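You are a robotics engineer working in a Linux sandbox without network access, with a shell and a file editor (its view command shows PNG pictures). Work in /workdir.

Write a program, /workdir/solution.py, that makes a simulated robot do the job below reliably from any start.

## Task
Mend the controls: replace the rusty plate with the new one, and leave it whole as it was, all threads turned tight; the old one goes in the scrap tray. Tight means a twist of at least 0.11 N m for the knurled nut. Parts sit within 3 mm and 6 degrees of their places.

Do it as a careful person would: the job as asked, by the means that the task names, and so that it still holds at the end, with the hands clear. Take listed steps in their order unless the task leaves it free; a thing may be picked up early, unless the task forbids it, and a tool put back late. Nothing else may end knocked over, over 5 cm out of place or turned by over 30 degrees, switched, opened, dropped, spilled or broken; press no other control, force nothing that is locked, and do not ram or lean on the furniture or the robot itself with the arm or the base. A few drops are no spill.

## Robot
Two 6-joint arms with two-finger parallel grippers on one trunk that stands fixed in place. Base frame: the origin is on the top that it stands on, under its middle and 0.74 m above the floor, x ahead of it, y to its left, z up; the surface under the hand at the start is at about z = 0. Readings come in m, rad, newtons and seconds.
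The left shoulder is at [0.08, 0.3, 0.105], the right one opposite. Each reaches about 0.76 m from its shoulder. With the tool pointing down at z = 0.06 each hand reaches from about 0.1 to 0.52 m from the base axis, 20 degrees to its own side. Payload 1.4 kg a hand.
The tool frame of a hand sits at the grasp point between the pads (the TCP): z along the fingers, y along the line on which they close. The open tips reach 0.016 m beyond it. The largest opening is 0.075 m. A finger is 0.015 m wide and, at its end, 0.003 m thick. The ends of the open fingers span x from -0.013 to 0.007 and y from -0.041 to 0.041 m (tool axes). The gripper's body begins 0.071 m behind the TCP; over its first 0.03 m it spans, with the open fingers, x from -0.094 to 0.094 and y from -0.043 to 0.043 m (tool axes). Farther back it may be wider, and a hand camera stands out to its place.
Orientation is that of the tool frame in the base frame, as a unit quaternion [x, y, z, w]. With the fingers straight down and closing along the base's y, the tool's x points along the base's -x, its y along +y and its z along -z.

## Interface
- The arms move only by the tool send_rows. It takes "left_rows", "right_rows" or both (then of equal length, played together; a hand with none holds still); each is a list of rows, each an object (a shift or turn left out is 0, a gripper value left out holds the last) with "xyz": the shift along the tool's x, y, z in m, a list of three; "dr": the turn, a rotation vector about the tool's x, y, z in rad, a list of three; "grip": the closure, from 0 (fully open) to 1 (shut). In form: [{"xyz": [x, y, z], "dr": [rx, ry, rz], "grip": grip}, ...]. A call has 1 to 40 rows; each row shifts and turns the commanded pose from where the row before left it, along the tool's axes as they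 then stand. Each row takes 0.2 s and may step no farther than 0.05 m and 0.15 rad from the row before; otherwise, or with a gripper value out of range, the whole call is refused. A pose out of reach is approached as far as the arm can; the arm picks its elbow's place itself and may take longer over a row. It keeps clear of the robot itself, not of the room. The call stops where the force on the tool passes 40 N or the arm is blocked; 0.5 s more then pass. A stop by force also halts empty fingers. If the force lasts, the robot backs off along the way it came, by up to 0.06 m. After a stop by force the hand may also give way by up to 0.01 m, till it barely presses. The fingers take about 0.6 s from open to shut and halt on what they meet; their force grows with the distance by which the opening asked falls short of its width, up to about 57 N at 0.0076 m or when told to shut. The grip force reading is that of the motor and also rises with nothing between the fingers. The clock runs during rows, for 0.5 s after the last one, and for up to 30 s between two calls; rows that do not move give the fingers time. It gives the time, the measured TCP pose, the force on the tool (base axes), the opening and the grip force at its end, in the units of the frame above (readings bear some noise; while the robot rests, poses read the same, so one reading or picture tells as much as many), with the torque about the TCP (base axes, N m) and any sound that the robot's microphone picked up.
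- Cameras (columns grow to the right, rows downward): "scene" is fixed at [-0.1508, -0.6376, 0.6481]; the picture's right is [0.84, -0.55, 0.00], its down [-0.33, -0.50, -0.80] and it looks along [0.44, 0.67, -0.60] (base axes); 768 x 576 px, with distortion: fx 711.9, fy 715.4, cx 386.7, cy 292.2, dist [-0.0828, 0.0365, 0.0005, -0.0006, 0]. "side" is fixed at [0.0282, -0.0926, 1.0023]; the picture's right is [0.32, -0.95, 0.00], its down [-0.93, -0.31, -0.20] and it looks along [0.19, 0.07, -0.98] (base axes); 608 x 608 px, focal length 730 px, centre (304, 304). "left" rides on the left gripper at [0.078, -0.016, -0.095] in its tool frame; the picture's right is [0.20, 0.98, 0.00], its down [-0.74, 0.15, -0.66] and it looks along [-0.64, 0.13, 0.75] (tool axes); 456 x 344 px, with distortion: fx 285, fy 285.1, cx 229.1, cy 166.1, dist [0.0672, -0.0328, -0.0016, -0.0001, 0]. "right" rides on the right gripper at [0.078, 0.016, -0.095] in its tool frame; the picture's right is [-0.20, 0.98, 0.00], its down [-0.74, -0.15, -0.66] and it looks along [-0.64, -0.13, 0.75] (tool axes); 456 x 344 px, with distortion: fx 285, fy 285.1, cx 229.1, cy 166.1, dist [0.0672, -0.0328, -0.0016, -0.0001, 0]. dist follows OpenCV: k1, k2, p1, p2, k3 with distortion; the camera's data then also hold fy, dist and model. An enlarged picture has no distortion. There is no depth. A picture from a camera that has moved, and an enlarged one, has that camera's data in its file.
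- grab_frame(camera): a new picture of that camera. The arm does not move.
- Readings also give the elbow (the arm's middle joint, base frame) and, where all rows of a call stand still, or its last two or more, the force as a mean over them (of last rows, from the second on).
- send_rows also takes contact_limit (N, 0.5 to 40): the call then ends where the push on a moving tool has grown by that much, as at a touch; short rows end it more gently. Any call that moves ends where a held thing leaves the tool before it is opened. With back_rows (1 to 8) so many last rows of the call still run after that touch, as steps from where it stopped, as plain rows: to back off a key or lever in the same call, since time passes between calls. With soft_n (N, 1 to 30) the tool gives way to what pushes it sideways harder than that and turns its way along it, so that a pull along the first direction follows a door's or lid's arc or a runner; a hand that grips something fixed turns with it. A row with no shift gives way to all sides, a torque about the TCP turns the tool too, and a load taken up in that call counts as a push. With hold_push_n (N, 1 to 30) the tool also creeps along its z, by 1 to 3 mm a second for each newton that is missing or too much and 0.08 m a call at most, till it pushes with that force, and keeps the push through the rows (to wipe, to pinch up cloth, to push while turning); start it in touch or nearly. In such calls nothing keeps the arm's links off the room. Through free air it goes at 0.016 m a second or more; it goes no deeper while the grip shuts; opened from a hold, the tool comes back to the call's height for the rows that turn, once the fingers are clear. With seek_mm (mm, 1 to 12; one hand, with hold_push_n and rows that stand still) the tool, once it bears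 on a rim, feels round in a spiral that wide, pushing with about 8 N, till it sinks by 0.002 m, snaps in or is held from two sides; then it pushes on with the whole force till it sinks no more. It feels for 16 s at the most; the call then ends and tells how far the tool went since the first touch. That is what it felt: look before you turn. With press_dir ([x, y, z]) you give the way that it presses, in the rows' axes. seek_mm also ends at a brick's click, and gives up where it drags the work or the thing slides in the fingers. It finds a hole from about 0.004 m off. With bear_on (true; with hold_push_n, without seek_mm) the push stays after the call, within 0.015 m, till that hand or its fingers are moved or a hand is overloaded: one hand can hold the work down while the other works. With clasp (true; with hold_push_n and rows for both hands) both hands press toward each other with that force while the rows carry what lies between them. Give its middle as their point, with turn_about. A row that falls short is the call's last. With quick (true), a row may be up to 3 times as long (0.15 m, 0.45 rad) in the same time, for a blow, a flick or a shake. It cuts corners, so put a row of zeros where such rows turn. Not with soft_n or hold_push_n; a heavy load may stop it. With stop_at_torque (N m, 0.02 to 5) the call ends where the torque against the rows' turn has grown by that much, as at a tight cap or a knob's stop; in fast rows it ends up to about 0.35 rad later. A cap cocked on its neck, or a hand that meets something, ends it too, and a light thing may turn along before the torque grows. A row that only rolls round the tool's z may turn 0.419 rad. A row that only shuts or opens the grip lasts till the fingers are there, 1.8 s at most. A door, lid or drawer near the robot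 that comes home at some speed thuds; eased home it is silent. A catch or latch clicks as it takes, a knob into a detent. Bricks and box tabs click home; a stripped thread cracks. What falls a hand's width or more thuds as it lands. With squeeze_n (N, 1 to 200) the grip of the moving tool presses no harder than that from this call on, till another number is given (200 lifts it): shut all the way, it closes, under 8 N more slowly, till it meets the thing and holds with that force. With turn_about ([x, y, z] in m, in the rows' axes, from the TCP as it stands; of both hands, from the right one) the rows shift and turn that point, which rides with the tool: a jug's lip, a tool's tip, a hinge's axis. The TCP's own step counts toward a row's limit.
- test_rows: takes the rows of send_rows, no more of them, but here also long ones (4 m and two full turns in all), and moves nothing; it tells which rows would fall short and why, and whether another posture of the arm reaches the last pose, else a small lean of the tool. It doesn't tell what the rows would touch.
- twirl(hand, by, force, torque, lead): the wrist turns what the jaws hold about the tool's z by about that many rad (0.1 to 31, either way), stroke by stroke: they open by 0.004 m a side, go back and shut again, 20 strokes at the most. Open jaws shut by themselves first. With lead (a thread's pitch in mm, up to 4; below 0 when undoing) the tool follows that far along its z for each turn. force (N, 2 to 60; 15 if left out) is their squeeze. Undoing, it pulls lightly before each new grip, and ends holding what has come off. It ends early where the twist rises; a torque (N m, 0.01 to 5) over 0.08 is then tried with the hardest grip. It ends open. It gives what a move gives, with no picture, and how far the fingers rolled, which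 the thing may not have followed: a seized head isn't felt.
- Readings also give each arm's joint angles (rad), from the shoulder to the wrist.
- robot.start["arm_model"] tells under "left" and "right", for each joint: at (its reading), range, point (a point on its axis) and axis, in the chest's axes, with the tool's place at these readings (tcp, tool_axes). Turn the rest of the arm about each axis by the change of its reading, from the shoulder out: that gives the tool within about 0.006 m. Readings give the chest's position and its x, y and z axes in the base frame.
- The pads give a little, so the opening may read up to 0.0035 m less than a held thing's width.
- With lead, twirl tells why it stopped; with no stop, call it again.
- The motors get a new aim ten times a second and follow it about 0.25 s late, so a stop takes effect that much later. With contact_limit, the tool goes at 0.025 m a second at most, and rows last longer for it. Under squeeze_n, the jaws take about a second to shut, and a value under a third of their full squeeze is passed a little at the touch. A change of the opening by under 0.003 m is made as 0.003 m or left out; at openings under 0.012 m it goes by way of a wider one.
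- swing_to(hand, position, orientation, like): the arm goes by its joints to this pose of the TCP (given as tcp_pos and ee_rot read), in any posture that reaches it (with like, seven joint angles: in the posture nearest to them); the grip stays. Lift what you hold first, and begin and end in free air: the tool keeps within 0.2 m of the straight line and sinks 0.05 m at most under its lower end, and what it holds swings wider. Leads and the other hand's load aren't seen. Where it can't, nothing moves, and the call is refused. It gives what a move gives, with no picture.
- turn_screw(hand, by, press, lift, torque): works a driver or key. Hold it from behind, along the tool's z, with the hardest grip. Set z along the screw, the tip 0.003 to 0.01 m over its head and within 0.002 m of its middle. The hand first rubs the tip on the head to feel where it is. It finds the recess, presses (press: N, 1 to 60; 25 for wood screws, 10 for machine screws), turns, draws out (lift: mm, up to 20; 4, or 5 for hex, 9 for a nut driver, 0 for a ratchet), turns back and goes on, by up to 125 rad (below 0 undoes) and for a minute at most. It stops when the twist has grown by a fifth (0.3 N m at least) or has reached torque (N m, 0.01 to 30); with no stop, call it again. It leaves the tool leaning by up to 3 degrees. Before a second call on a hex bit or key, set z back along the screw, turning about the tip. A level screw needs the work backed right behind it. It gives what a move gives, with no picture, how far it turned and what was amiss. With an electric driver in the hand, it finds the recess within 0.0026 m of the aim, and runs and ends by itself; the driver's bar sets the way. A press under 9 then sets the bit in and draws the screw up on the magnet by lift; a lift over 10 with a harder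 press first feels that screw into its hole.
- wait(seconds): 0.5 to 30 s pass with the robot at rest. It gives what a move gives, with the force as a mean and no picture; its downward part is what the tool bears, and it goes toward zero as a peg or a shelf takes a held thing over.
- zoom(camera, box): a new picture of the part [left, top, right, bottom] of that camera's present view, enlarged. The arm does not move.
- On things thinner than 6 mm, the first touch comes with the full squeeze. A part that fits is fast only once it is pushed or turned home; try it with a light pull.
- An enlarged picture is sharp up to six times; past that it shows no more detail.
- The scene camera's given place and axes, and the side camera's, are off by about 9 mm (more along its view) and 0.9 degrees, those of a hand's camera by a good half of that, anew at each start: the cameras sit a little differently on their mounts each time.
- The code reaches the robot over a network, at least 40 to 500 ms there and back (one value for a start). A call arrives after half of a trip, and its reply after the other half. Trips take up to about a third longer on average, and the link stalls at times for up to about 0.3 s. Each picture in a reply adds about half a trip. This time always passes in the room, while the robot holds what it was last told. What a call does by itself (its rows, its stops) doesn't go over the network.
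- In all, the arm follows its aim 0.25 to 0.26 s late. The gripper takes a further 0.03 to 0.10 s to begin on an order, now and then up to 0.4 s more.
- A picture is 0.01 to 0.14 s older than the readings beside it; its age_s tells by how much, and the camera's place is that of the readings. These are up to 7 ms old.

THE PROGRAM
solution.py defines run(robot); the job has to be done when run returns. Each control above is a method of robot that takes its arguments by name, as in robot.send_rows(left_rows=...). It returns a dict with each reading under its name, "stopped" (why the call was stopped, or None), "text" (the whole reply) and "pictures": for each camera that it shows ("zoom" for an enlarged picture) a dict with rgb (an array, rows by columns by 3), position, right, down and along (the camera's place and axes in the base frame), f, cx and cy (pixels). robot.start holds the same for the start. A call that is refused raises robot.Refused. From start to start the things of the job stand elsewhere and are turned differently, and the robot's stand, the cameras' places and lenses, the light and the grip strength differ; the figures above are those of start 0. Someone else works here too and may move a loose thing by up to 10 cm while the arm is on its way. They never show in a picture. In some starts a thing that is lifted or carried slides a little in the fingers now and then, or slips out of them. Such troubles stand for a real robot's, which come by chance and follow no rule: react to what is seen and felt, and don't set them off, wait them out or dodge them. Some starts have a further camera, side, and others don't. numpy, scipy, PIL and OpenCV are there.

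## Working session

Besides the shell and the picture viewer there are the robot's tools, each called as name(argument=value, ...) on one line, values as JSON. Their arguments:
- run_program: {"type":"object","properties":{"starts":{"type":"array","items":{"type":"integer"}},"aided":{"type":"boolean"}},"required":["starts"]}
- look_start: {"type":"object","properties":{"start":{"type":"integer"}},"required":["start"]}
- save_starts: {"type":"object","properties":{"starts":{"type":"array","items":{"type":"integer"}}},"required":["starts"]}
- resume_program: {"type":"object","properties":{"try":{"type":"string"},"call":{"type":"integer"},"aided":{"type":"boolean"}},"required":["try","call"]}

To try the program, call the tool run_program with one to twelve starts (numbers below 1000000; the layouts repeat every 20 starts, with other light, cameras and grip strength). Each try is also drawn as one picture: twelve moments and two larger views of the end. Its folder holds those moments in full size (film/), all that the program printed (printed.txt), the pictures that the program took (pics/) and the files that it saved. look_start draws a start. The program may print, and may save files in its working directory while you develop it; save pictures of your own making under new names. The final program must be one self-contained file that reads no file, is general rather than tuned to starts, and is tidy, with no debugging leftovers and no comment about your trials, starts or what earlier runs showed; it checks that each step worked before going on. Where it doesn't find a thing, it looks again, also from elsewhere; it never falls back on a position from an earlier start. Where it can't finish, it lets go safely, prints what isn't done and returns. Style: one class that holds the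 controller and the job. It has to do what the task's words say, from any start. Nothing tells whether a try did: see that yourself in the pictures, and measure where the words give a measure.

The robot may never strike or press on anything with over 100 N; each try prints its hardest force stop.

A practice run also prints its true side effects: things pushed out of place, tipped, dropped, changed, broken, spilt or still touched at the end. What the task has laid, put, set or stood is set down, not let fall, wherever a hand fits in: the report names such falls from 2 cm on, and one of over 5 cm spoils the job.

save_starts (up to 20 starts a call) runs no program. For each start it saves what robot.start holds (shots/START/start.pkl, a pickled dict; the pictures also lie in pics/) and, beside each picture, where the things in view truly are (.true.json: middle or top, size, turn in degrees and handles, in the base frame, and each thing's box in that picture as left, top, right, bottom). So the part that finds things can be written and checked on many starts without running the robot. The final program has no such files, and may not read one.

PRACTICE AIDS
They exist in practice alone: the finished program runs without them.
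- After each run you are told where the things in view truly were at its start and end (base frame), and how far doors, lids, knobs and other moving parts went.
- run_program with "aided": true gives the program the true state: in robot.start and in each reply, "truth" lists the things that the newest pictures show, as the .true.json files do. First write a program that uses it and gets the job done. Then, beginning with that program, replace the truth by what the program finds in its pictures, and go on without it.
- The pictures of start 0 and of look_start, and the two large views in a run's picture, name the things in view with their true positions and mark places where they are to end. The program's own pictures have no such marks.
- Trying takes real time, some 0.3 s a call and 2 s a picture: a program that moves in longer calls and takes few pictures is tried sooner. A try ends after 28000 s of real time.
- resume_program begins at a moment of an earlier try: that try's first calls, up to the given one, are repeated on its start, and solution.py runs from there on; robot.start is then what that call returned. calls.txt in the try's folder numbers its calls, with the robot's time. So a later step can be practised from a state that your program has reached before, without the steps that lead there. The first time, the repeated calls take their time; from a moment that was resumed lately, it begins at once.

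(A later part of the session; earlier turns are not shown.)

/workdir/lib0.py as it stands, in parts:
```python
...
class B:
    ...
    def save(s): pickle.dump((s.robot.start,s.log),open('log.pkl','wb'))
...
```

View /workdir/t.png

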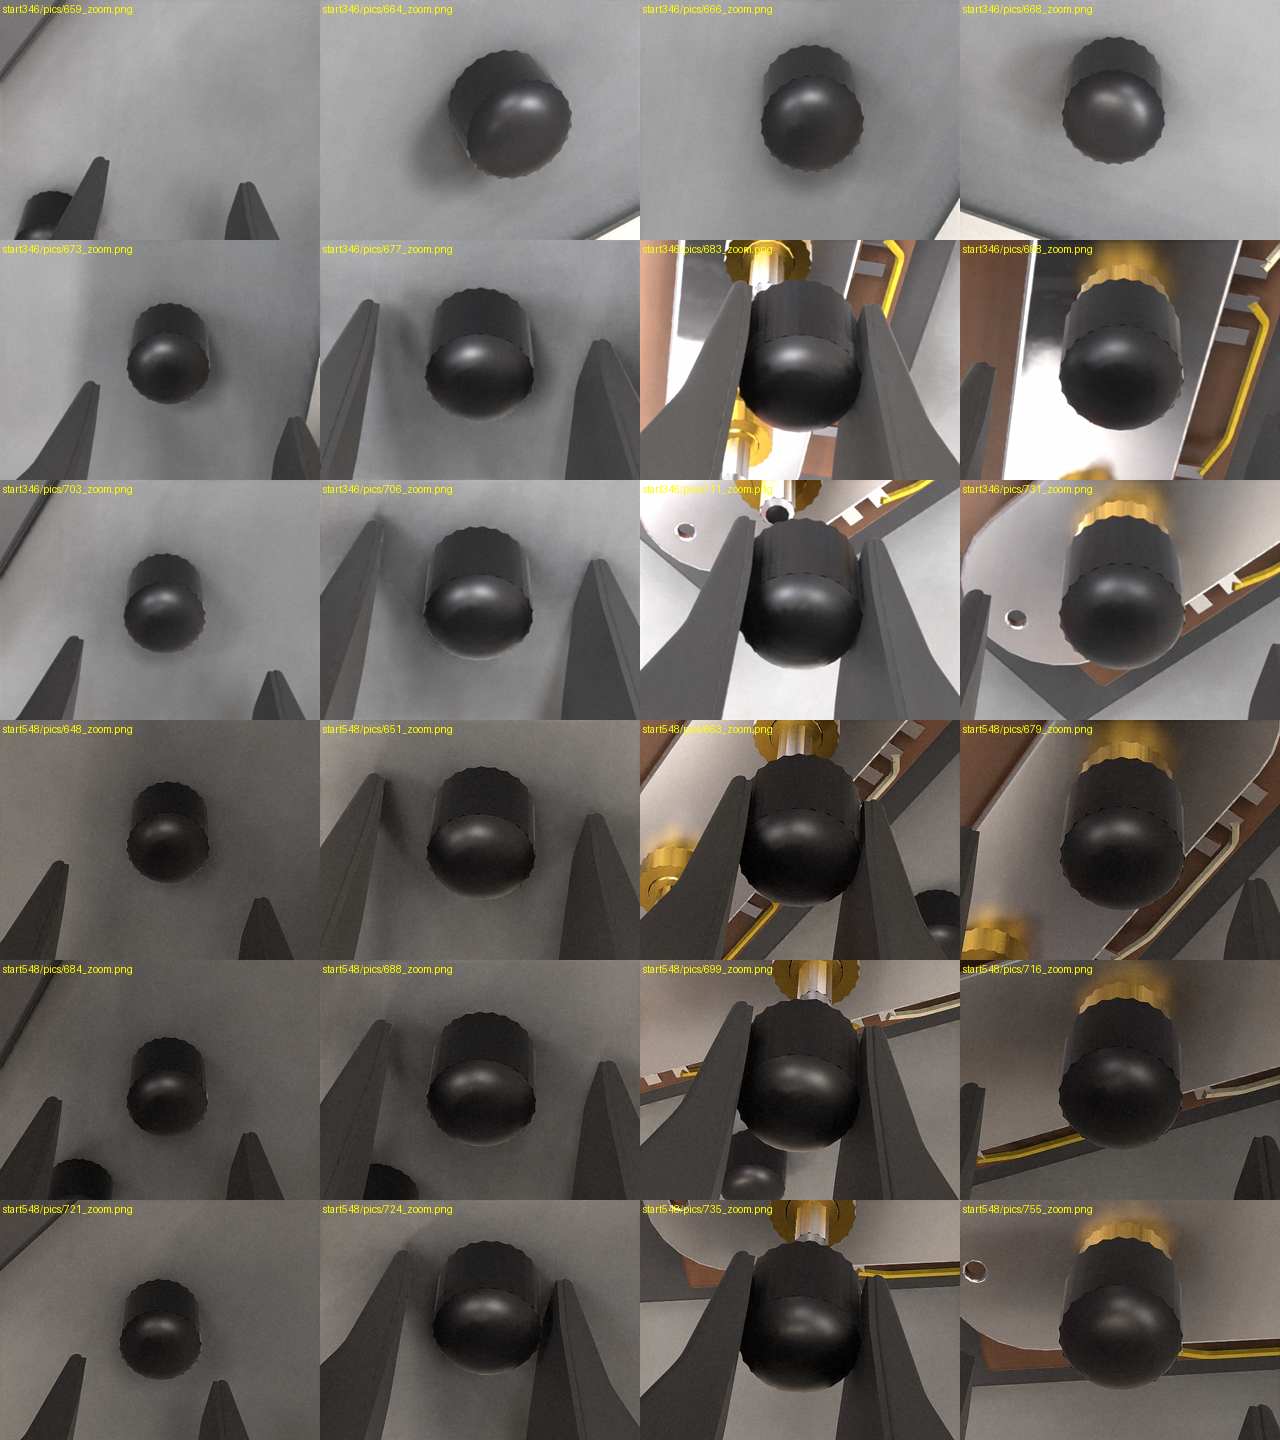

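```bash
cd /workdir && python3 - <<'E'
import glob
from PIL import Image, ImageDraw
fs=['runs/043_start346/pics/638_zoom.png','runs/043_start346/pics/654_zoom.png']+sorted(glob.glob('runs/043_start346/pics/*_left.png'))[-1:]+[f for f in sorted(glob.glob('runs/043_start548/pics/*_zoom.png'))[-16:-12]]+sorted(glob.glob('runs/043_start548/pics/*_left.png'))[-1:]
W,H=320,240
im=Image.new('RGB',(W*4,H*2))
for k,f in enumerate(fs):
    t=Image.open(f).convert('RGB').resize((W,H));ImageDraw.Draw(t).text((3,3),f[9:],fill=(255,255,0))
    im.paste(t,((k%4)*W,(k//4)*H))
im.save('t.png')
E
```

```text
(no output)
```

View /workdir/t.png

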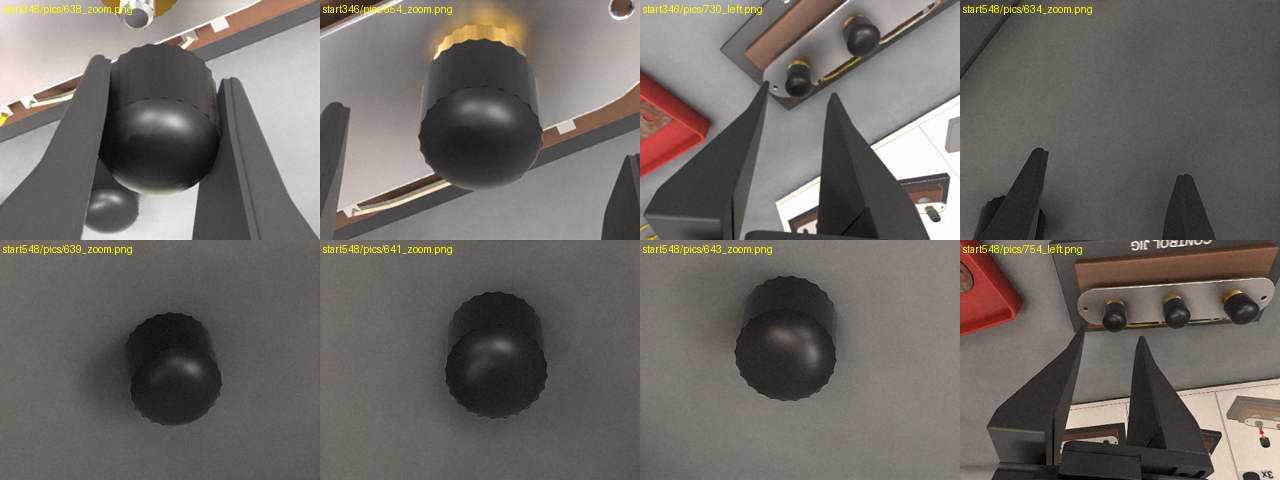

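run_program(starts=[2012,3113,4214,5315,6416,7517,8618,9719,10825,11930,20047,31158], aided=false)

```text
start 2012: the program ran to its end; ended at 1062 s after 660 calls; force stops 0; side effects: none; picture: runs/044_start2012/film.png
truly, at the start (base frame, m): new plate middle [0.284, 0.22, 0.02], turned -102.0 degrees; knurled nut middle [0.232, 0.028, 0.047], turned -90.0 degrees; dome knob middle [0.232, 0.028, 0.062], turned -90.0 degrees; knurled nut middle [0.232, -0.02, 0.047], turned -90.0 degrees; dome knob middle [0.232, -0.02, 0.062], turned -90.0 degrees; knurled nut middle [0.232, -0.068, 0.047], turned -90.0 degrees; dome knob middle [0.232, -0.068, 0.062], turned -90.0 degrees; rusty plate middle [0.232, -0.02, 0.043], turned -90.0 degrees; scrap tray top [0.276, -0.256, 0.004], turned -110.0 degrees; scrap tray middle [0.276, -0.256, 0.014], turned -110.0 degrees; control parts board middle [0.237, 0.23, 0.01], turned -102.0 degrees; control leaflet middle [0.523, -0.028, 0.133], turned -88.0 degrees; yellow patch lead middle [0.353, -0.566, 0.003]; blue patch lead middle [0.271, -0.566, 0.003]; control jig middle [0.232, -0.02, 0.032], turned -90.0 degrees; red patch lead middle [0.189, -0.567, 0.003]
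truly, at the end (base frame, m): new plate middle [0.232, -0.02, 0.043], turned -91.0 degrees; knurled nut middle [0.233, 0.028, 0.047], turned -69.0 degrees; dome knob middle [0.233, 0.028, 0.062], turned -90.0 degrees; knurled nut middle [0.232, -0.02, 0.047], turned -71.0 degrees; dome knob middle [0.232, -0.02, 0.062], turned -90.0 degrees; knurled nut middle [0.232, -0.068, 0.047], turned -71.0 degrees; dome knob middle [0.232, -0.068, 0.062], turned -90.0 degrees; rusty plate middle [0.277, -0.256, 0.005], turned -110.0 degrees; scrap tray top [0.276, -0.256, 0.004], turned -110.0 degrees; scrap tray middle [0.276, -0.256, 0.014], turned -110.0 degrees; control parts board middle [0.237, 0.23, 0.01], turned -102.0 degrees; blue patch lead middle [0.271, -0.566, 0.003]; red patch lead middle [0.189, -0.567, 0.003]; yellow patch lead middle [0.353, -0.566, 0.003]; carton middle [0.197, 0.61, 0.009], turned 0.0 degrees; blue plug middle [0.251, -0.65, 0.006], turned 125.0 degrees
truly, parts that move: shipping box right back ear turns from 90 (shut) to 0 (open) degrees: 0 at the start, 0 to 0 on the way, 0 at the end

start 3113: the program ran to its end; ended at 1182 s after 688 calls; force stops 0; side effects: none; picture: runs/044_start3113/film.png
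truly, at the start (base frame, m): new plate middle [0.306, 0.331, 0.02], turned -82.0 degrees; knurled nut middle [0.282, 0.128, 0.047], turned -90.0 degrees; dome knob middle [0.282, 0.128, 0.062], turned -90.0 degrees; dome knob middle [0.282, 0.08, 0.062], turned -90.0 degrees; knurled nut middle [0.282, 0.032, 0.047], turned -90.0 degrees; dome knob middle [0.282, 0.032, 0.062], turned -90.0 degrees; rusty plate middle [0.282, 0.08, 0.043], turned -90.0 degrees; scrap tray top [0.267, -0.17, 0.004], turned -115.0 degrees; control parts board middle [0.259, 0.325, 0.01], turned -82.0 degrees; yellow patch lead middle [0.403, -0.466, 0.003]; scrap tray middle [0.267, -0.17, 0.014], turned -115.0 degrees; blue patch lead middle [0.321, -0.466, 0.003]; red patch lead middle [0.239, -0.467, 0.003]; control jig middle [0.282, 0.08, 0.032], turned -90.0 degrees; yellow plug middle [0.383, -0.55, 0.006], turned 96.0 degrees; yellow plug middle [0.423, -0.55, 0.006], turned 65.0 degrees
truly, at the end (base frame, m): new plate middle [0.283, 0.081, 0.043], turned -91.0 degrees; knurled nut middle [0.283, 0.129, 0.047], turned -115.0 degrees; dome knob middle [0.283, 0.129, 0.062], turned -90.0 degrees; knurled nut middle [0.283, 0.081, 0.047], turned -104.0 degrees; dome knob middle [0.283, 0.081, 0.062], turned -90.0 degrees; knurled nut middle [0.282, 0.033, 0.047], turned -65.0 degrees; dome knob middle [0.282, 0.033, 0.062], turned -90.0 degrees; rusty plate middle [0.267, -0.173, 0.005], turned -115.0 degrees; scrap tray top [0.267, -0.17, 0.004], turned -115.0 degrees; control parts board middle [0.259, 0.325, 0.01], turned -82.0 degrees; red patch lead middle [0.239, -0.467, 0.003]; blue patch lead middle [0.321, -0.466, 0.003]; scrap tray middle [0.267, -0.17,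 0.014], turned -115.0 degrees; red plug middle [0.259, -0.55, 0.006], turned 86.0 degrees; red plug middle [0.219, -0.55, 0.006], turned 90.0 degrees; yellow patch lead middle [0.403, -0.466, 0.003]

start 4214: the program ran to its end; ended at 1074 s after 679 calls; force stops 0; side effects: none; picture: runs/044_start4214/film.png
truly, at the start (base frame, m): new plate middle [0.309, 0.278, 0.02], turned -93.0 degrees; knurled nut middle [0.282, 0.078, 0.047], turned -90.0 degrees; dome knob middle [0.282, 0.078, 0.062], turned -90.0 degrees; knurled nut middle [0.282, 0.03, 0.047], turned -90.0 degrees; dome knob middle [0.282, 0.03, 0.062], turned -90.0 degrees; knurled nut middle [0.282, -0.018, 0.047], turned -90.0 degrees; dome knob middle [0.282, -0.018, 0.062], turned -90.0 degrees; rusty plate middle [0.282, 0.03, 0.043], turned -90.0 degrees; scrap tray top [0.251, -0.226, 0.004], turned -86.0 degrees; control parts board middle [0.261, 0.28, 0.01], turned -93.0 degrees; scrap tray middle [0.251, -0.226, 0.014], turned -86.0 degrees; yellow patch lead middle [0.403, -0.516, 0.003]; blue patch lead middle [0.321, -0.516, 0.003]; red patch lead middle [0.239, -0.517, 0.003]; control leaflet middle [0.55, 0.034, 0.133], turned -77.0 degrees; control jig middle [0.282, 0.03, 0.032], turned -90.0 degrees
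truly, at the end (base frame, m): new plate middle [0.282, 0.031, 0.043], turned -91.0 degrees; knurled nut middle [0.282, 0.078, 0.047], turned -65.0 degrees; dome knob middle [0.282, 0.078, 0.062], turned -90.0 degrees; knurled nut middle [0.282, 0.03, 0.047], turned -40.0 degrees; dome knob middle [0.282, 0.03, 0.062], turned -91.0 degrees; knurled nut middle [0.282, -0.018, 0.047], turned -108.0 degrees; dome knob middle [0.282, -0.018, 0.062], turned -90.0 degrees; rusty plate middle [0.253, -0.226, 0.005], turned -86.0 degrees; scrap tray top [0.251, -0.226, 0.004], turned -86.0 degrees; control parts board middle [0.261, 0.28, 0.01], turned -92.0 degrees; red patch lead middle [0.239, -0.517, 0.003]; scrap tray middle [0.251, -0.226, 0.014], turned -86.0 degrees; blue patch lead middle [0.321, -0.516, 0.003]; yellow patch lead middle [0.403, -0.516, 0.003]; red plug middle [0.259, -0.6, 0.006], turned 86.0 degrees; red plug middle [0.219, -0.6, 0.006], turned 90.0 degrees

start 5315: the program ran to its end; ended at 1290 s after 677 calls; force stops 0; side effects: none; picture: runs/044_start5315/film.png
truly, at the start (base frame, m): new plate middle [0.285, 0.289, 0.02], turned -95.0 degrees; knurled nut middle [0.232, 0.078, 0.047], turned -90.0 degrees; dome knob middle [0.232, 0.078, 0.062], turned -90.0 degrees; knurled nut middle [0.232, 0.03, 0.047], turned -90.0 degrees; dome knob middle [0.232, 0.03, 0.062], turned -90.0 degrees; knurled nut middle [0.232, -0.018, 0.047], turned -90.0 degrees; dome knob middle [0.232, -0.018, 0.062], turned -90.0 degrees; rusty plate middle [0.232, 0.03, 0.043], turned -90.0 degrees; scrap tray top [0.211, -0.206, 0.004], turned -104.0 degrees; control parts board middle [0.237, 0.293, 0.01], turned -95.0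 degrees; scrap tray middle [0.211, -0.206, 0.014], turned -104.0 degrees; yellow patch lead middle [0.353, -0.516, 0.003]; control leaflet middle [0.515, 0.008, 0.133], turned -92.0 degrees; yellow plug middle [0.373, -0.6, 0.006], turned 65.0 degrees; control jig middle [0.232, 0.03, 0.032], turned -90.0 degrees; red plug middle [0.169, -0.6, 0.006], turned 90.0 degrees
truly, at the end (base frame, m): new plate middle [0.233, 0.031, 0.043], turned -91.0 degrees; knurled nut middle [0.233, 0.078, 0.047], turned -79.0 degrees; dome knob middle [0.233, 0.078, 0.062], turned -90.0 degrees; knurled nut middle [0.233, 0.03, 0.047], turned -93.0 degrees; dome knob middle [0.233, 0.03, 0.062], turned -90.0 degrees; knurled nut middle [0.232, -0.018, 0.047], turned -80.0 degrees; dome knob middle [0.232, -0.018, 0.062], turned -91.0 degrees; rusty plate middle [0.213, -0.206, 0.005], turned -104.0 degrees; scrap tray top [0.211, -0.206, 0.004], turned -104.0 degrees; control parts board middle [0.237, 0.293, 0.01], turned -95.0 degrees; blue patch lead middle [0.271, -0.516, 0.003]; red patch lead middle [0.189, -0.517, 0.003]; scrap tray middle [0.211, -0.206, 0.014], turned -104.0 degrees; yellow patch lead middle [0.353, -0.516, 0.003]; blue plug middle [0.251, -0.6, 0.006], turned 125.0 degrees; red plug middle [0.209, -0.6, 0.006], turned 86.0 degrees
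truly, parts that move: shipping box right back ear turns from 90 (shut) to 0 (open) degrees: 0 at the start, 0 to 0 on the way, 0 at the end

start 6416: the program ran to its end; ended at 1405 s after 748 calls; force stops 0; side effects: none; picture: runs/044_start6416/film.png
truly, at the start (base frame, m): new plate middle [0.321, 0.289, 0.02], turned -85.0 degrees; knurled nut middle [0.282, 0.078, 0.047], turned -90.0 degrees; dome knob middle [0.282, 0.078, 0.062], turned -90.0 degrees; knurled nut middle [0.282, 0.03, 0.047], turned -90.0 degrees; dome knob middle [0.282, 0.03, 0.062], turned -90.0 degrees; knurled nut middle [0.282, -0.018, 0.047], turned -90.0 degrees; dome knob middle [0.282, -0.018, 0.062], turned -90.0 degrees; rusty plate middle [0.282, 0.03, 0.043], turned -90.0 degrees; scrap tray top [0.24, -0.236, 0.004], turned -97.0 degrees; control parts board middle [0.273, 0.285, 0.01], turned -85.0 degrees; scrap tray middle [0.24, -0.236, 0.014], turned -97.0 degrees; yellow patch lead middle [0.403, -0.516, 0.003]; blue patch lead middle [0.321, -0.516, 0.003]; red patch lead middle [0.239, -0.517, 0.003]; control jig middle [0.282, 0.03, 0.032], turned -90.0 degrees; control leaflet middle [0.552, -0.025, 0.133], turned -93.0 degrees
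truly, at the end (base frame, m): new plate middle [0.281, 0.031, 0.043], turned -91.0 degrees; knurled nut middle [0.282, 0.078, 0.047], turned -34.0 degrees; dome knob middle [0.282, 0.078, 0.062], turned -91.0 degrees; knurled nut middle [0.282, 0.03, 0.047], turned 123.0 degrees; dome knob middle [0.282, 0.03, 0.062], turned -90.0 degrees; knurled nut middle [0.281, -0.018, 0.047], turned -91.0 degrees; dome knob middle [0.281, -0.018, 0.062], turned -90.0 degrees; rusty plate middle [0.243, -0.237, 0.005], turned -98.0 degrees; scrap tray top [0.243, -0.236, 0.004], turned -97.0 degrees; control parts board middle [0.273, 0.285, 0.01], turned -85.0 degrees; scrap tray middle [0.243, -0.236, 0.014], turned -97.0 degrees; red patch lead middle [0.239, -0.517, 0.003]; blue patch lead middle [0.321, -0.516, 0.003]; yellow patch lead middle [0.403, -0.516, 0.003]; red plug middle [0.259, -0.6, 0.006], turned 86.0 degrees; blue plug middle [0.301, -0.6, 0.006], turned 125.0 degrees
truly, parts that move: shipping box right side turns from 90 (shut) to 0 (open) degrees: 0 at the start, 0 to 0 on the way, 0 at the end

start 7517: the program ran to its end; ended at 1330 s after 661 calls; force stops 0; side effects: none; picture: runs/044_start7517/film.png
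truly, at the start (base frame, m): new plate middle [0.309, 0.317, 0.02], turned -76.0 degrees; knurled nut middle [0.282, 0.128, 0.047], turned -90.0 degrees; dome knob middle [0.282, 0.128, 0.062], turned -90.0 degrees; knurled nut middle [0.282, 0.08, 0.047], turned -90.0 degrees; dome knob middle [0.282, 0.08, 0.062], turned -90.0 degrees; knurled nut middle [0.282, 0.032, 0.047], turned -90.0 degrees; dome knob middle [0.282, 0.032, 0.062], turned -90.0 degrees; rusty plate middle [0.282, 0.08, 0.043], turned -90.0 degrees; scrap tray top [0.316, -0.206, 0.004], turned -103.0 degrees; scrap tray middle [0.316, -0.206, 0.014], turned -103.0 degrees; control parts board middle [0.263, 0.305, 0.01], turned -76.0 degrees; yellow patch lead middle [0.403, -0.466, 0.003]; blue patch lead middle [0.321, -0.466, 0.003]; red patch lead middle [0.239, -0.467, 0.003]; control jig middle [0.282, 0.08, 0.032], turned -90.0 degrees; yellow plug middle [0.383, -0.55, 0.006], turned 96.0 degrees
truly, at the end (base frame, m): new plate middle [0.282, 0.08, 0.043], turned -91.0 degrees; knurled nut middle [0.284, 0.128, 0.047], turned -105.0 degrees; dome knob middle [0.284, 0.128, 0.062], turned -90.0 degrees; knurled nut middle [0.283, 0.08, 0.047], turned -43.0 degrees; dome knob middle [0.283, 0.08, 0.062], turned -91.0 degrees; knurled nut middle [0.282, 0.032, 0.047], turned -52.0 degrees; dome knob middle [0.282, 0.032, 0.062], turned -90.0 degrees; rusty plate middle [0.317, -0.206, 0.005], turned -103.0 degrees; scrap tray top [0.316, -0.206, 0.004], turned -103.0 degrees; control parts board middle [0.263, 0.305, 0.01], turned -76.0 degrees; red patch lead middle [0.239, -0.467, 0.003]; blue patch lead middle [0.321, -0.466, 0.003]; scrap tray middle [0.316, -0.206,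 0.014], turned -103.0 degrees; yellow patch lead middle [0.403, -0.466, 0.003]; red plug middle [0.259, -0.55, 0.006], turned 86.0 degrees; red plug middle [0.219, -0.55, 0.006], turned 90.0 degrees

start 8618: the program ran to its end; ended at 1094 s after 652 calls; force stops 0; side effects: none; picture: runs/044_start8618/film.png
truly, at the start (base frame, m): new plate middle [0.29, 0.258, 0.02], turned -113.0 degrees; knurled nut middle [0.282, 0.078, 0.047], turned -90.0 degrees; dome knob middle [0.282, 0.078, 0.062], turned -90.0 degrees; knurled nut middle [0.282, 0.03, 0.047], turned -90.0 degrees; dome knob middle [0.282, 0.03, 0.062], turned -90.0 degrees; knurled nut middle [0.282, -0.018, 0.047], turned -90.0 degrees; dome knob middle [0.282, -0.018, 0.062], turned -90.0 degrees; rusty plate middle [0.282, 0.03, 0.043], turned -90.0 degrees; scrap tray top [0.3, -0.26, 0.004], turned -96.0 degrees; scrap tray middle [0.3, -0.26, 0.014], turned -96.0 degrees; control parts board middle [0.246, 0.276, 0.01], turned -113.0 degrees; yellow patch lead middle [0.403, -0.516, 0.003]; blue patch lead middle [0.321, -0.516, 0.003]; control jig middle [0.282, 0.03, 0.032], turned -90.0 degrees; control leaflet middle [0.569, 0.024, 0.133], turned -97.0 degrees; yellow plug middle [0.383, -0.6, 0.006], turned 96.0 degrees
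truly, at the end (base frame, m): new plate middle [0.282, 0.03, 0.043], turned -91.0 degrees; knurled nut middle [0.283, 0.078, 0.047], turned -95.0 degrees; dome knob middle [0.283, 0.078, 0.062], turned -90.0 degrees; knurled nut middle [0.282, 0.03, 0.047], turned -97.0 degrees; dome knob middle [0.282, 0.03, 0.062], turned -90.0 degrees; knurled nut middle [0.282, -0.018, 0.047], turned -105.0 degrees; dome knob middle [0.282, -0.018, 0.062], turned -85.0 degrees; rusty plate middle [0.308, -0.252, 0.005], turned -96.0 degrees; scrap tray top [0.308, -0.262, 0.004], turned -97.0 degrees; scrap tray middle [0.308, -0.262, 0.014], turned -97.0 degrees; control parts board middle [0.246, 0.276, 0.01], turned -113.0 degrees; red patch lead middle [0.239, -0.517, 0.003]; blue patch lead middle [0.321, -0.516, 0.003]; red plug middle [0.219, -0.6, 0.006], turned 90.0 degrees; yellow patch lead middle [0.403, -0.516, 0.003]; red plug middle [0.259, -0.6, 0.006], turned 86.0 degrees
truly, parts that move: shipping box right side turns from 90 (shut) to 0 (open) degrees: 0 at the start, 0 to 0 on the way, 0 at the end

start 9719: the program ran to its end; ended at 1183 s after 690 calls; force stops 0; side effects: none; picture: runs/044_start9719/film.png
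truly, at the start (base frame, m): new plate middle [0.252, 0.256, 0.02], turned -97.0 degrees; knurled nut middle [0.232, 0.078, 0.047], turned -90.0 degrees; dome knob middle [0.232, 0.078, 0.062], turned -90.0 degrees; knurled nut middle [0.232, 0.03, 0.047], turned -90.0 degrees; dome knob middle [0.232, 0.03, 0.062], turned -90.0 degrees; knurled nut middle [0.232, -0.018, 0.047], turned -90.0 degrees; dome knob middle [0.232, -0.018, 0.062], turned -90.0 degrees; rusty plate middle [0.232, 0.03, 0.043], turned -90.0 degrees; scrap tray top [0.258, -0.235, 0.004], turned -106.0 degrees; scrap tray middle [0.258, -0.235, 0.014], turned -106.0 degrees; control parts board middle [0.204, 0.262, 0.01], turned -97.0 degrees; yellow patch lead middle [0.353, -0.516, 0.003]; blue patch lead middle [0.271, -0.516, 0.003]; control leaflet middle [0.52, 0.026, 0.133], turned -87.0 degrees; red patch lead middle [0.189, -0.517, 0.003]; control jig middle [0.232, 0.03, 0.032], turned -90.0 degrees
truly, at the end (base frame, m): new plate middle [0.232, 0.031, 0.043], turned -91.0 degrees; knurled nut middle [0.232, 0.078, 0.047], turned -123.0 degrees; dome knob middle [0.232, 0.078, 0.062], turned -90.0 degrees; knurled nut middle [0.232, 0.03, 0.047], turned -92.0 degrees; dome knob middle [0.232, 0.03, 0.062], turned -90.0 degrees; knurled nut middle [0.232, -0.018, 0.047], turned -103.0 degrees; dome knob middle [0.232, -0.018, 0.062], turned -90.0 degrees; rusty plate middle [0.26, -0.235, 0.005], turned -105.0 degrees; scrap tray top [0.258, -0.235, 0.004], turned -106.0 degrees; scrap tray middle [0.258, -0.235, 0.014], turned -106.0 degrees; control parts board middle [0.204, 0.262, 0.01], turned -97.0 degrees; red patch lead middle [0.189, -0.517, 0.003]; blue patch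 lead middle [0.271, -0.516, 0.003]; yellow patch lead middle [0.353, -0.516, 0.003]; red plug middle [0.209, -0.6, 0.006], turned 86.0 degrees; blue plug middle [0.251, -0.6, 0.006], turned 125.0 degrees
truly, parts that move: shipping box right back ear turns from 90 (shut) to 0 (open) degrees: 0 at the start, 0 to 0 on the way, 0 at the end; shipping box right side turns from 90 (shut) to 0 (open) degrees: 0 at the start, 0 to 0 on the way, 0 at the end

start 10825: the program ran to its end; ended at 1291 s after 747 calls; force stops 0; side effects: none; picture: runs/044_start10825/film.png
truly, at the start (base frame, m): new plate middle [0.337, 0.251, 0.02], turned -108.0 degrees; knurled nut middle [0.282, 0.078, 0.047], turned -90.0 degrees; dome knob middle [0.282, 0.078, 0.062], turned -90.0 degrees; knurled nut middle [0.282, 0.03, 0.047], turned -90.0 degrees; dome knob middle [0.282, 0.03, 0.062], turned -90.0 degrees; knurled nut middle [0.282, -0.018, 0.047], turned -90.0 degrees; dome knob middle [0.282, -0.018, 0.062], turned -90.0 degrees; rusty plate middle [0.282, 0.03, 0.043], turned -90.0 degrees; scrap tray top [0.255, -0.243, 0.004], turned -75.0 degrees; control parts board middle [0.291, 0.265, 0.01], turned -108.0 degrees; scrap tray middle [0.255, -0.243, 0.014], turned -75.0 degrees; yellow patch lead middle [0.403, -0.516, 0.003]; blue patch lead middle [0.321, -0.516, 0.003]; red patch lead middle [0.239, -0.517, 0.003]; control jig middle [0.282, 0.03, 0.032], turned -90.0 degrees; control leaflet middle [0.565, 0.017, 0.133], turned -95.0 degrees
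truly, at the end (base frame, m): new plate middle [0.283, 0.029, 0.043], turned -92.0 degrees; knurled nut middle [0.285, 0.078, 0.047], turned -129.0 degrees; dome knob middle [0.285, 0.078, 0.062], turned -90.0 degrees; knurled nut middle [0.283, 0.03, 0.047], turned -104.0 degrees; dome knob middle [0.283, 0.03, 0.062], turned -90.0 degrees; knurled nut middle [0.282, -0.018, 0.047], turned -110.0 degrees; dome knob middle [0.282, -0.018, 0.062], turned -90.0 degrees; rusty plate middle [0.255, -0.239, 0.005], turned -75.0 degrees; scrap tray top [0.255, -0.243, 0.004], turned -75.0 degrees; control parts board middle [0.291, 0.265, 0.01], turned -108.0 degrees; scrap tray middle [0.255, -0.243, 0.014], turned -75.0 degrees; red patch lead middle [0.239, -0.517, 0.003]; blue patch lead middle [0.321, -0.516, 0.003]; red plug middle [0.219, -0.6, 0.006], turned 90.0 degrees; red plug middle [0.259, -0.6, 0.006], turned 86.0 degrees; yellow patch lead middle [0.403, -0.516, 0.003]
truly, parts that move: shipping box right side turns from 90 (shut) to 0 (open) degrees: 0 at the start, 0 to 0 on the way, 0 at the end

start 11930: the program ran to its end; ended at 1226 s after 650 calls; force stops 0; side effects: none; picture: runs/044_start11930/film.png
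truly, at the start (base frame, m): new plate middle [0.283, 0.343, 0.02], turned -110.0 degrees; knurled nut middle [0.232, 0.178, 0.047], turned -90.0 degrees; dome knob middle [0.232, 0.178, 0.062], turned -90.0 degrees; knurled nut middle [0.232, 0.13, 0.047], turned -90.0 degrees; dome knob middle [0.232, 0.13, 0.062], turned -90.0 degrees; knurled nut middle [0.232, 0.082, 0.047], turned -90.0 degrees; dome knob middle [0.232, 0.082, 0.062], turned -90.0 degrees; rusty plate middle [0.232, 0.13, 0.043], turned -90.0 degrees; scrap tray top [0.193, -0.142, 0.004], turned -93.0 degrees; control leaflet middle [0.5, 0.184, 0.133], turned -86.0 degrees; yellow patch lead middle [0.353, -0.416, 0.003]; blue patch lead middle [0.271, -0.416, 0.003]; control parts board middle [0.238, 0.359, 0.01], turned -110.0 degrees; yellow plug middle [0.373, -0.5, 0.006], turned 65.0 degrees; yellow plug middle [0.333, -0.5, 0.006], turned 96.0 degrees; blue plug middle [0.291, -0.5, 0.006], turned 87.0 degrees
truly, at the end (base frame, m): new plate middle [0.232, 0.132, 0.043], turned -90.0 degrees; knurled nut middle [0.232, 0.179, 0.047], turned -103.0 degrees; dome knob middle [0.232, 0.179, 0.062], turned -90.0 degrees; knurled nut middle [0.232, 0.131, 0.047], turned -36.0 degrees; dome knob middle [0.232, 0.131, 0.062], turned -90.0 degrees; knurled nut middle [0.232, 0.083, 0.047], turned -100.0 degrees; dome knob middle [0.232, 0.083, 0.062], turned -90.0 degrees; rusty plate middle [0.193, -0.151, 0.005], turned -92.0 degrees; scrap tray top [0.193, -0.142, 0.004], turned -93.0 degrees; control parts board middle [0.238, 0.359, 0.01], turned -110.0 degrees; blue patch lead middle [0.271, -0.416, 0.003]; yellow patch lead middle [0.353, -0.416, 0.003]; red patch lead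 middle [0.189, -0.417, 0.003]; blue plug middle [0.291, -0.5, 0.006], turned 87.0 degrees; blue plug middle [0.251, -0.5, 0.006], turned 125.0 degrees; yellow plug middle [0.333, -0.5, 0.006], turned 96.0 degrees

start 20047: the program ran to its end; ended at 1170 s after 659 calls; force stops 0; side effects: none; picture: runs/044_start20047/film.png
truly, at the start (base frame, m): new plate middle [0.306, 0.212, 0.02], turned -72.0 degrees; dome knob middle [0.282, -0.022, 0.062], turned -90.0 degrees; dome knob middle [0.282, -0.07, 0.062], turned -90.0 degrees; dome knob middle [0.282, -0.118, 0.062], turned -90.0 degrees; rusty plate middle [0.282, -0.07, 0.043], turned -90.0 degrees; scrap tray top [0.281, -0.309, 0.004], turned -104.0 degrees; scrap tray middle [0.281, -0.309, 0.014], turned -104.0 degrees; control parts board middle [0.26, 0.197, 0.01], turned -72.0 degrees; control jig middle [0.282, -0.07, 0.032], turned -90.0 degrees; carton middle [0.247, 0.56, 0.009], turned 0.0 degrees; control leaflet middle [0.586, -0.031, 0.133], turned -103.0 degrees; yellow patch lead middle [0.403, -0.616, 0.003]; carton middle [0.117, 0.56, 0.011], turned 0.0 degrees; shipping box right lid wing middle [0.355, 0.68, 0.002], turned to 0.0 degrees (shut 90.0, open 0.0)
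truly, at the end (base frame, m): new plate middle [0.282, -0.07, 0.043], turned -91.0 degrees; knurled nut middle [0.282, -0.022, 0.047], turned -42.0 degrees; dome knob middle [0.282, -0.022, 0.062], turned -90.0 degrees; knurled nut middle [0.282, -0.07, 0.047], turned -54.0 degrees; dome knob middle [0.282, -0.07, 0.062], turned -90.0 degrees; knurled nut middle [0.282, -0.118, 0.047], turned -45.0 degrees; dome knob middle [0.282, -0.118, 0.062], turned -90.0 degrees; rusty plate middle [0.281, -0.309, 0.005], turned -104.0 degrees; scrap tray top [0.281, -0.309, 0.004], turned -104.0 degrees; scrap tray middle [0.281, -0.309, 0.014], turned -104.0 degrees; control parts board middle [0.26, 0.197, 0.01], turned -72.0 degrees; carton middle [0.247, 0.56, 0.009], turned 0.0 degrees; carton middle [0.117, 0.56, 0.011], turned 0.0 degrees; red patch lead middle [0.239, -0.617, 0.003]; blue patch lead middle [0.321, -0.616, 0.003]; yellow patch lead middle [0.403, -0.616, 0.003]
truly, parts that move: shipping box right lid wing turns from 90 (shut) to 0 (open) degrees: 0 at the start, 0 to 0 on the way, 0 at the end; shipping box right side turns from 90 (shut) to 0 (open) degrees: 0 at the start, 0 to 0 on the way, 0 at the end; shipping box right front ear turns from 90 (shut) to 0 (open) degrees: -0 at the start, -0 to -0 on the way, -0 at the end

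start 31158: the program ran to its end; ended at 1153 s after 756 calls; force stops 0; side effects: none; picture: runs/044_start31158/film.png
truly, at the start (base frame, m): new plate middle [0.29, 0.258, 0.02], turned -113.0 degrees; knurled nut middle [0.282, 0.078, 0.047], turned -90.0 degrees; dome knob middle [0.282, 0.078, 0.062], turned -90.0 degrees; knurled nut middle [0.282, 0.03, 0.047], turned -90.0 degrees; dome knob middle [0.282, 0.03, 0.062], turned -90.0 degrees; knurled nut middle [0.282, -0.018, 0.047], turned -90.0 degrees; dome knob middle [0.282, -0.018, 0.062], turned -90.0 degrees; rusty plate middle [0.282, 0.03, 0.043], turned -90.0 degrees; scrap tray top [0.3, -0.26, 0.004], turned -96.0 degrees; scrap tray middle [0.3, -0.26, 0.014], turned -96.0 degrees; control parts board middle [0.246, 0.276, 0.01], turned -113.0 degrees; yellow patch lead middle [0.403, -0.516, 0.003]; blue patch lead middle [0.321, -0.516, 0.003]; red patch lead middle [0.239, -0.517, 0.003]; control jig middle [0.282, 0.03, 0.032], turned -90.0 degrees; control leaflet middle [0.569, 0.024, 0.133], turned -97.0 degrees
truly, at the end (base frame, m): new plate middle [0.284, 0.029, 0.043], turned -91.0 degrees; knurled nut middle [0.284, 0.078, 0.047], turned -121.0 degrees; dome knob middle [0.284, 0.078, 0.062], turned -91.0 degrees; knurled nut middle [0.283, 0.03, 0.047], turned -122.0 degrees; dome knob middle [0.283, 0.03, 0.062], turned -90.0 degrees; knurled nut middle [0.283, -0.018, 0.047], turned -86.0 degrees; dome knob middle [0.283, -0.018, 0.062], turned -88.0 degrees; rusty plate middle [0.302, -0.259, 0.005], turned -96.0 degrees; scrap tray top [0.301, -0.26, 0.004], turned -96.0 degrees; scrap tray middle [0.301, -0.26, 0.014], turned -96.0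 degrees; control parts board middle [0.246, 0.276, 0.01], turned -113.0 degrees; red patch lead middle [0.239, -0.517, 0.003]; blue patch lead middle [0.321, -0.516, 0.003]; red plug middle [0.219, -0.6, 0.006], turned 90.0 degrees; yellow patch lead middle [0.403, -0.516, 0.003]; red plug middle [0.259, -0.6, 0.006], turned 86.0 degrees
```

```bash
cd /workdir; cmp solution.py final_v7.py && cmp solution.py runs/044_start2012/solution.py && echo same; python3 - <<'E'
import glob,os,re
for d in sorted(glob.glob('runs/04[34]_start*')):
    calls=[l.split() for l in open(d+'/calls.txt')]
    seq=''.join({'send_rows':'.','grab_frame':'g','zoom':'Z','test_rows':'t'}.get(c[3],'?') for c in calls)
    short=re.sub(r'\.+',lambda m: '' if len(m[0])<12 else f'[{len(m[0])}]',seq)
    print(d[5:].ljust(15),'printed',os.path.getsize(d+'/printed.txt'),'g',seq.count('g'),'Z',seq.count('Z'),'t',seq.count('t'),'n',len(seq))
E
```

```text
same
043_start1060   printed 0 g 84 Z 35 t 29 n 693
043_start1161   printed 0 g 76 Z 35 t 29 n 641
043_start1262   printed 0 g 76 Z 35 t 29 n 653
043_start1363   printed 0 g 77 Z 35 t 29 n 652
043_start144    printed 0 g 80 Z 35 t 29 n 673
043_start245    printed 0 g 81 Z 35 t 30 n 696
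043_start346    printed 0 g 76 Z 39 t 31 n 675
043_start447    printed 0 g 86 Z 35 t 29 n 735
043_start548    printed 0 g 78 Z 39 t 31 n 693
043_start649    printed 0 g 78 Z 42 t 31 n 719
043_start750    printed 0 g 75 Z 35 t 36 n 623
043_start851    printed 0 g 78 Z 39 t 31 n 716
044_start10825  printed 0 g 84 Z 35 t 29 n 747
044_start11930  printed 0 g 77 Z 35 t 36 n 650
044_start20047  printed 0 g 76 Z 35 t 29 n 659
044_start2012   printed 0 g 76 Z 35 t 29 n 660
044_start3113   printed 0 g 77 Z 39 t 31 n 688
044_start31158  printed 0 g 85 Z 35 t 29 n 756
044_start4214   printed 0 g 76 Z 35 t 31 n 679
044_start5315   printed 0 g 75 Z 35 t 29 n 677
044_start6416   printed 0 g 79 Z 40 t 32 n 748
044_start7517   printed 0 g 78 Z 35 t 30 n 661
044_start8618   printed 0 g 76 Z 35 t 29 n 652
044_start9719   printed 0 g 78 Z 45 t 35 n 690
```

```bash
cd /workdir && cat > sheet.py <<'E'
import glob,sys,re
from PIL import Image, ImageDraw
def sheet(groups,W=160,H=120,C=10):
    R=sum((len(g)+C-1)//C for g in groups)
    im=Image.new('RGB',(W*C,H*R));r=0
    for g in groups:
        for k,f in enumerate(g):
            t=Image.open(f).convert('RGB').resize((W,H),Image.LANCZOS);ImageDraw.Draw(t).text((2,2),re.sub(r'runs/\d+_start|pics/|\.png','',f),fill=(255,255,0))
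            im.paste(t,((k%C)*W,(r+k//C)*H))
        r+=(len(g)+C-1)//C
    im.save('t.png')
def pics(run):
    return sorted(glob.glob(f'runs/{run}/pics/*.png'))
E
python3 - <<'E'
from sheet import *
for run in ('043_start1060','043_start447','044_start10825','044_start31158','043_start245','044_start2012','044_start9719','044_start6416','043_start649','043_start851','044_start3113'):
    s=''.join({'lef':'l','rig':'r','zoo':'Z','sce':'','sid':''}[f.split('_')[-1][:3]] for f in pics(run))
    print(run.ljust(15),s)
E
```

```text
043_start1060   lrrZlZllrrrrrrZrZrrZrZrrrrZrZrrZrZrrZrZrrZrZrrrrrrrrrllllllllllllllZZrrrZrrZZrZrrZZrZrrrrrrrrrrrrrZZrZrrZZZrZrrZZZrrrZrrZ
043_start447    lrrZlZlrrrrrrrrZrZrrZrZrrZrZrrZrZrrZrZrrZrZrrrrrrrrrllllllllllllllZZrZrrZZrZrrZZrZrrrrrrrrrrrrrrrrrrrrZZrZrrZZZrZrrZZZrZrrZ
044_start10825  lrrZlZllllllllZlZllZlZrrrrrrZrZrrZrZllZlZllZlZrrrrrrrrllllllllllZZlZllZZlZllZZrZrrrrrllllllllllllrrrZZrZrrZZZlZllZZZlZllZ
044_start31158  lrrZlZllllllllZlZllZlZrrrrrrZrZrrZrZllZlZllZlZrrrrrrrrrllllllllllZZlZllZZlZllZZrZrrrrrllllllllllllrrrZZrZrrZZZlZllZZZlZllZ
043_start245    lrrZlZllllllllZlZllZlZrrrrrrZrZrrZrZllZlZllZlZrrrrrrrrrlllllllllllllllZZlZllZZlZllZZrZrrrrrllllllZZlZllZZZlZllZZZrZrrZ
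044_start2012   lrrZlZllllllllZlZrrrrrrZrZrrZrZrrZrZrrZrZllZlZrrrrrrrrrllllllllllZZlZllZZrZrrZZrZrrrrrrrrlllZZlZllZZZrZrrZZZrZrrZ
044_start9719   lrrZlZllllllllZlZllZlZrrrrrrZrZrrZrZllZlZllZlZrrrrrrrrrllllllllllZlZZZZZZlZZZZZlZllZZlZllZZrZrrrrrllllllZZlZllZZZlZllZZZrZrrZ
044_start6416   lrrZlZllllllllZlZllZlZrrrrrrZrZrrZrZllZlZllZlZrrrrrrrrlllllllllllllZZlZllZlZZZZZZlZllZZrZrrrrrllllllZZlZllZZZlZllZZZrZrrZ
043_start649    lrrZlZllllllllZlZllZlZrrrrrrZrZrrZrZllZlZllZlZrrrrrrrrrllllllllllZZlZllZZlZZlZZZZZlZllZZrZrrrrrllllllZZlZllZZZlZllZZZrZrrZ
043_start851    lrrZlZllllllllZlZllZlZrrrrrrZrZrrZrZllZlZllZlZrrrrrrrrrrllllllllllZZlZllZZlZllZrZZZZZrZrrrrrllllllZZlZllZZZlZllZZZrZrrZ
044_start3113   lrrZlZllllllllZlZllZlZllZlZllZlZllZlZllZlZrrrrrrrrrrrrllllllllllZZlZllZZlZllZllZZZZZlZlllllllllllZZlZllZZZlZllZZZlZllZ
```

```bash
cd /workdir && python3 - <<'E'
from sheet import *
def seq(run):
    p=[f for f in pics(run) if f.split('_')[-1][:3] in('lef','rig','zoo')]
    return p,''.join({'lef':'l','rig':'r','zoo':'Z'}[f.split('_')[-1][:3]] for f in p)
G=[]
for run,lo,n in (('043_start245',55,15),('043_start1060',57,10),('043_start447',56,10),('044_start6416',54,13),('044_start6416',73,10),('043_start649',71,12),('044_start9719',65,16)):
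    p,s=seq(run);G.append(p[lo:lo+n])
sheet(G,190,143,8)
E
```

```text
(no output)
```

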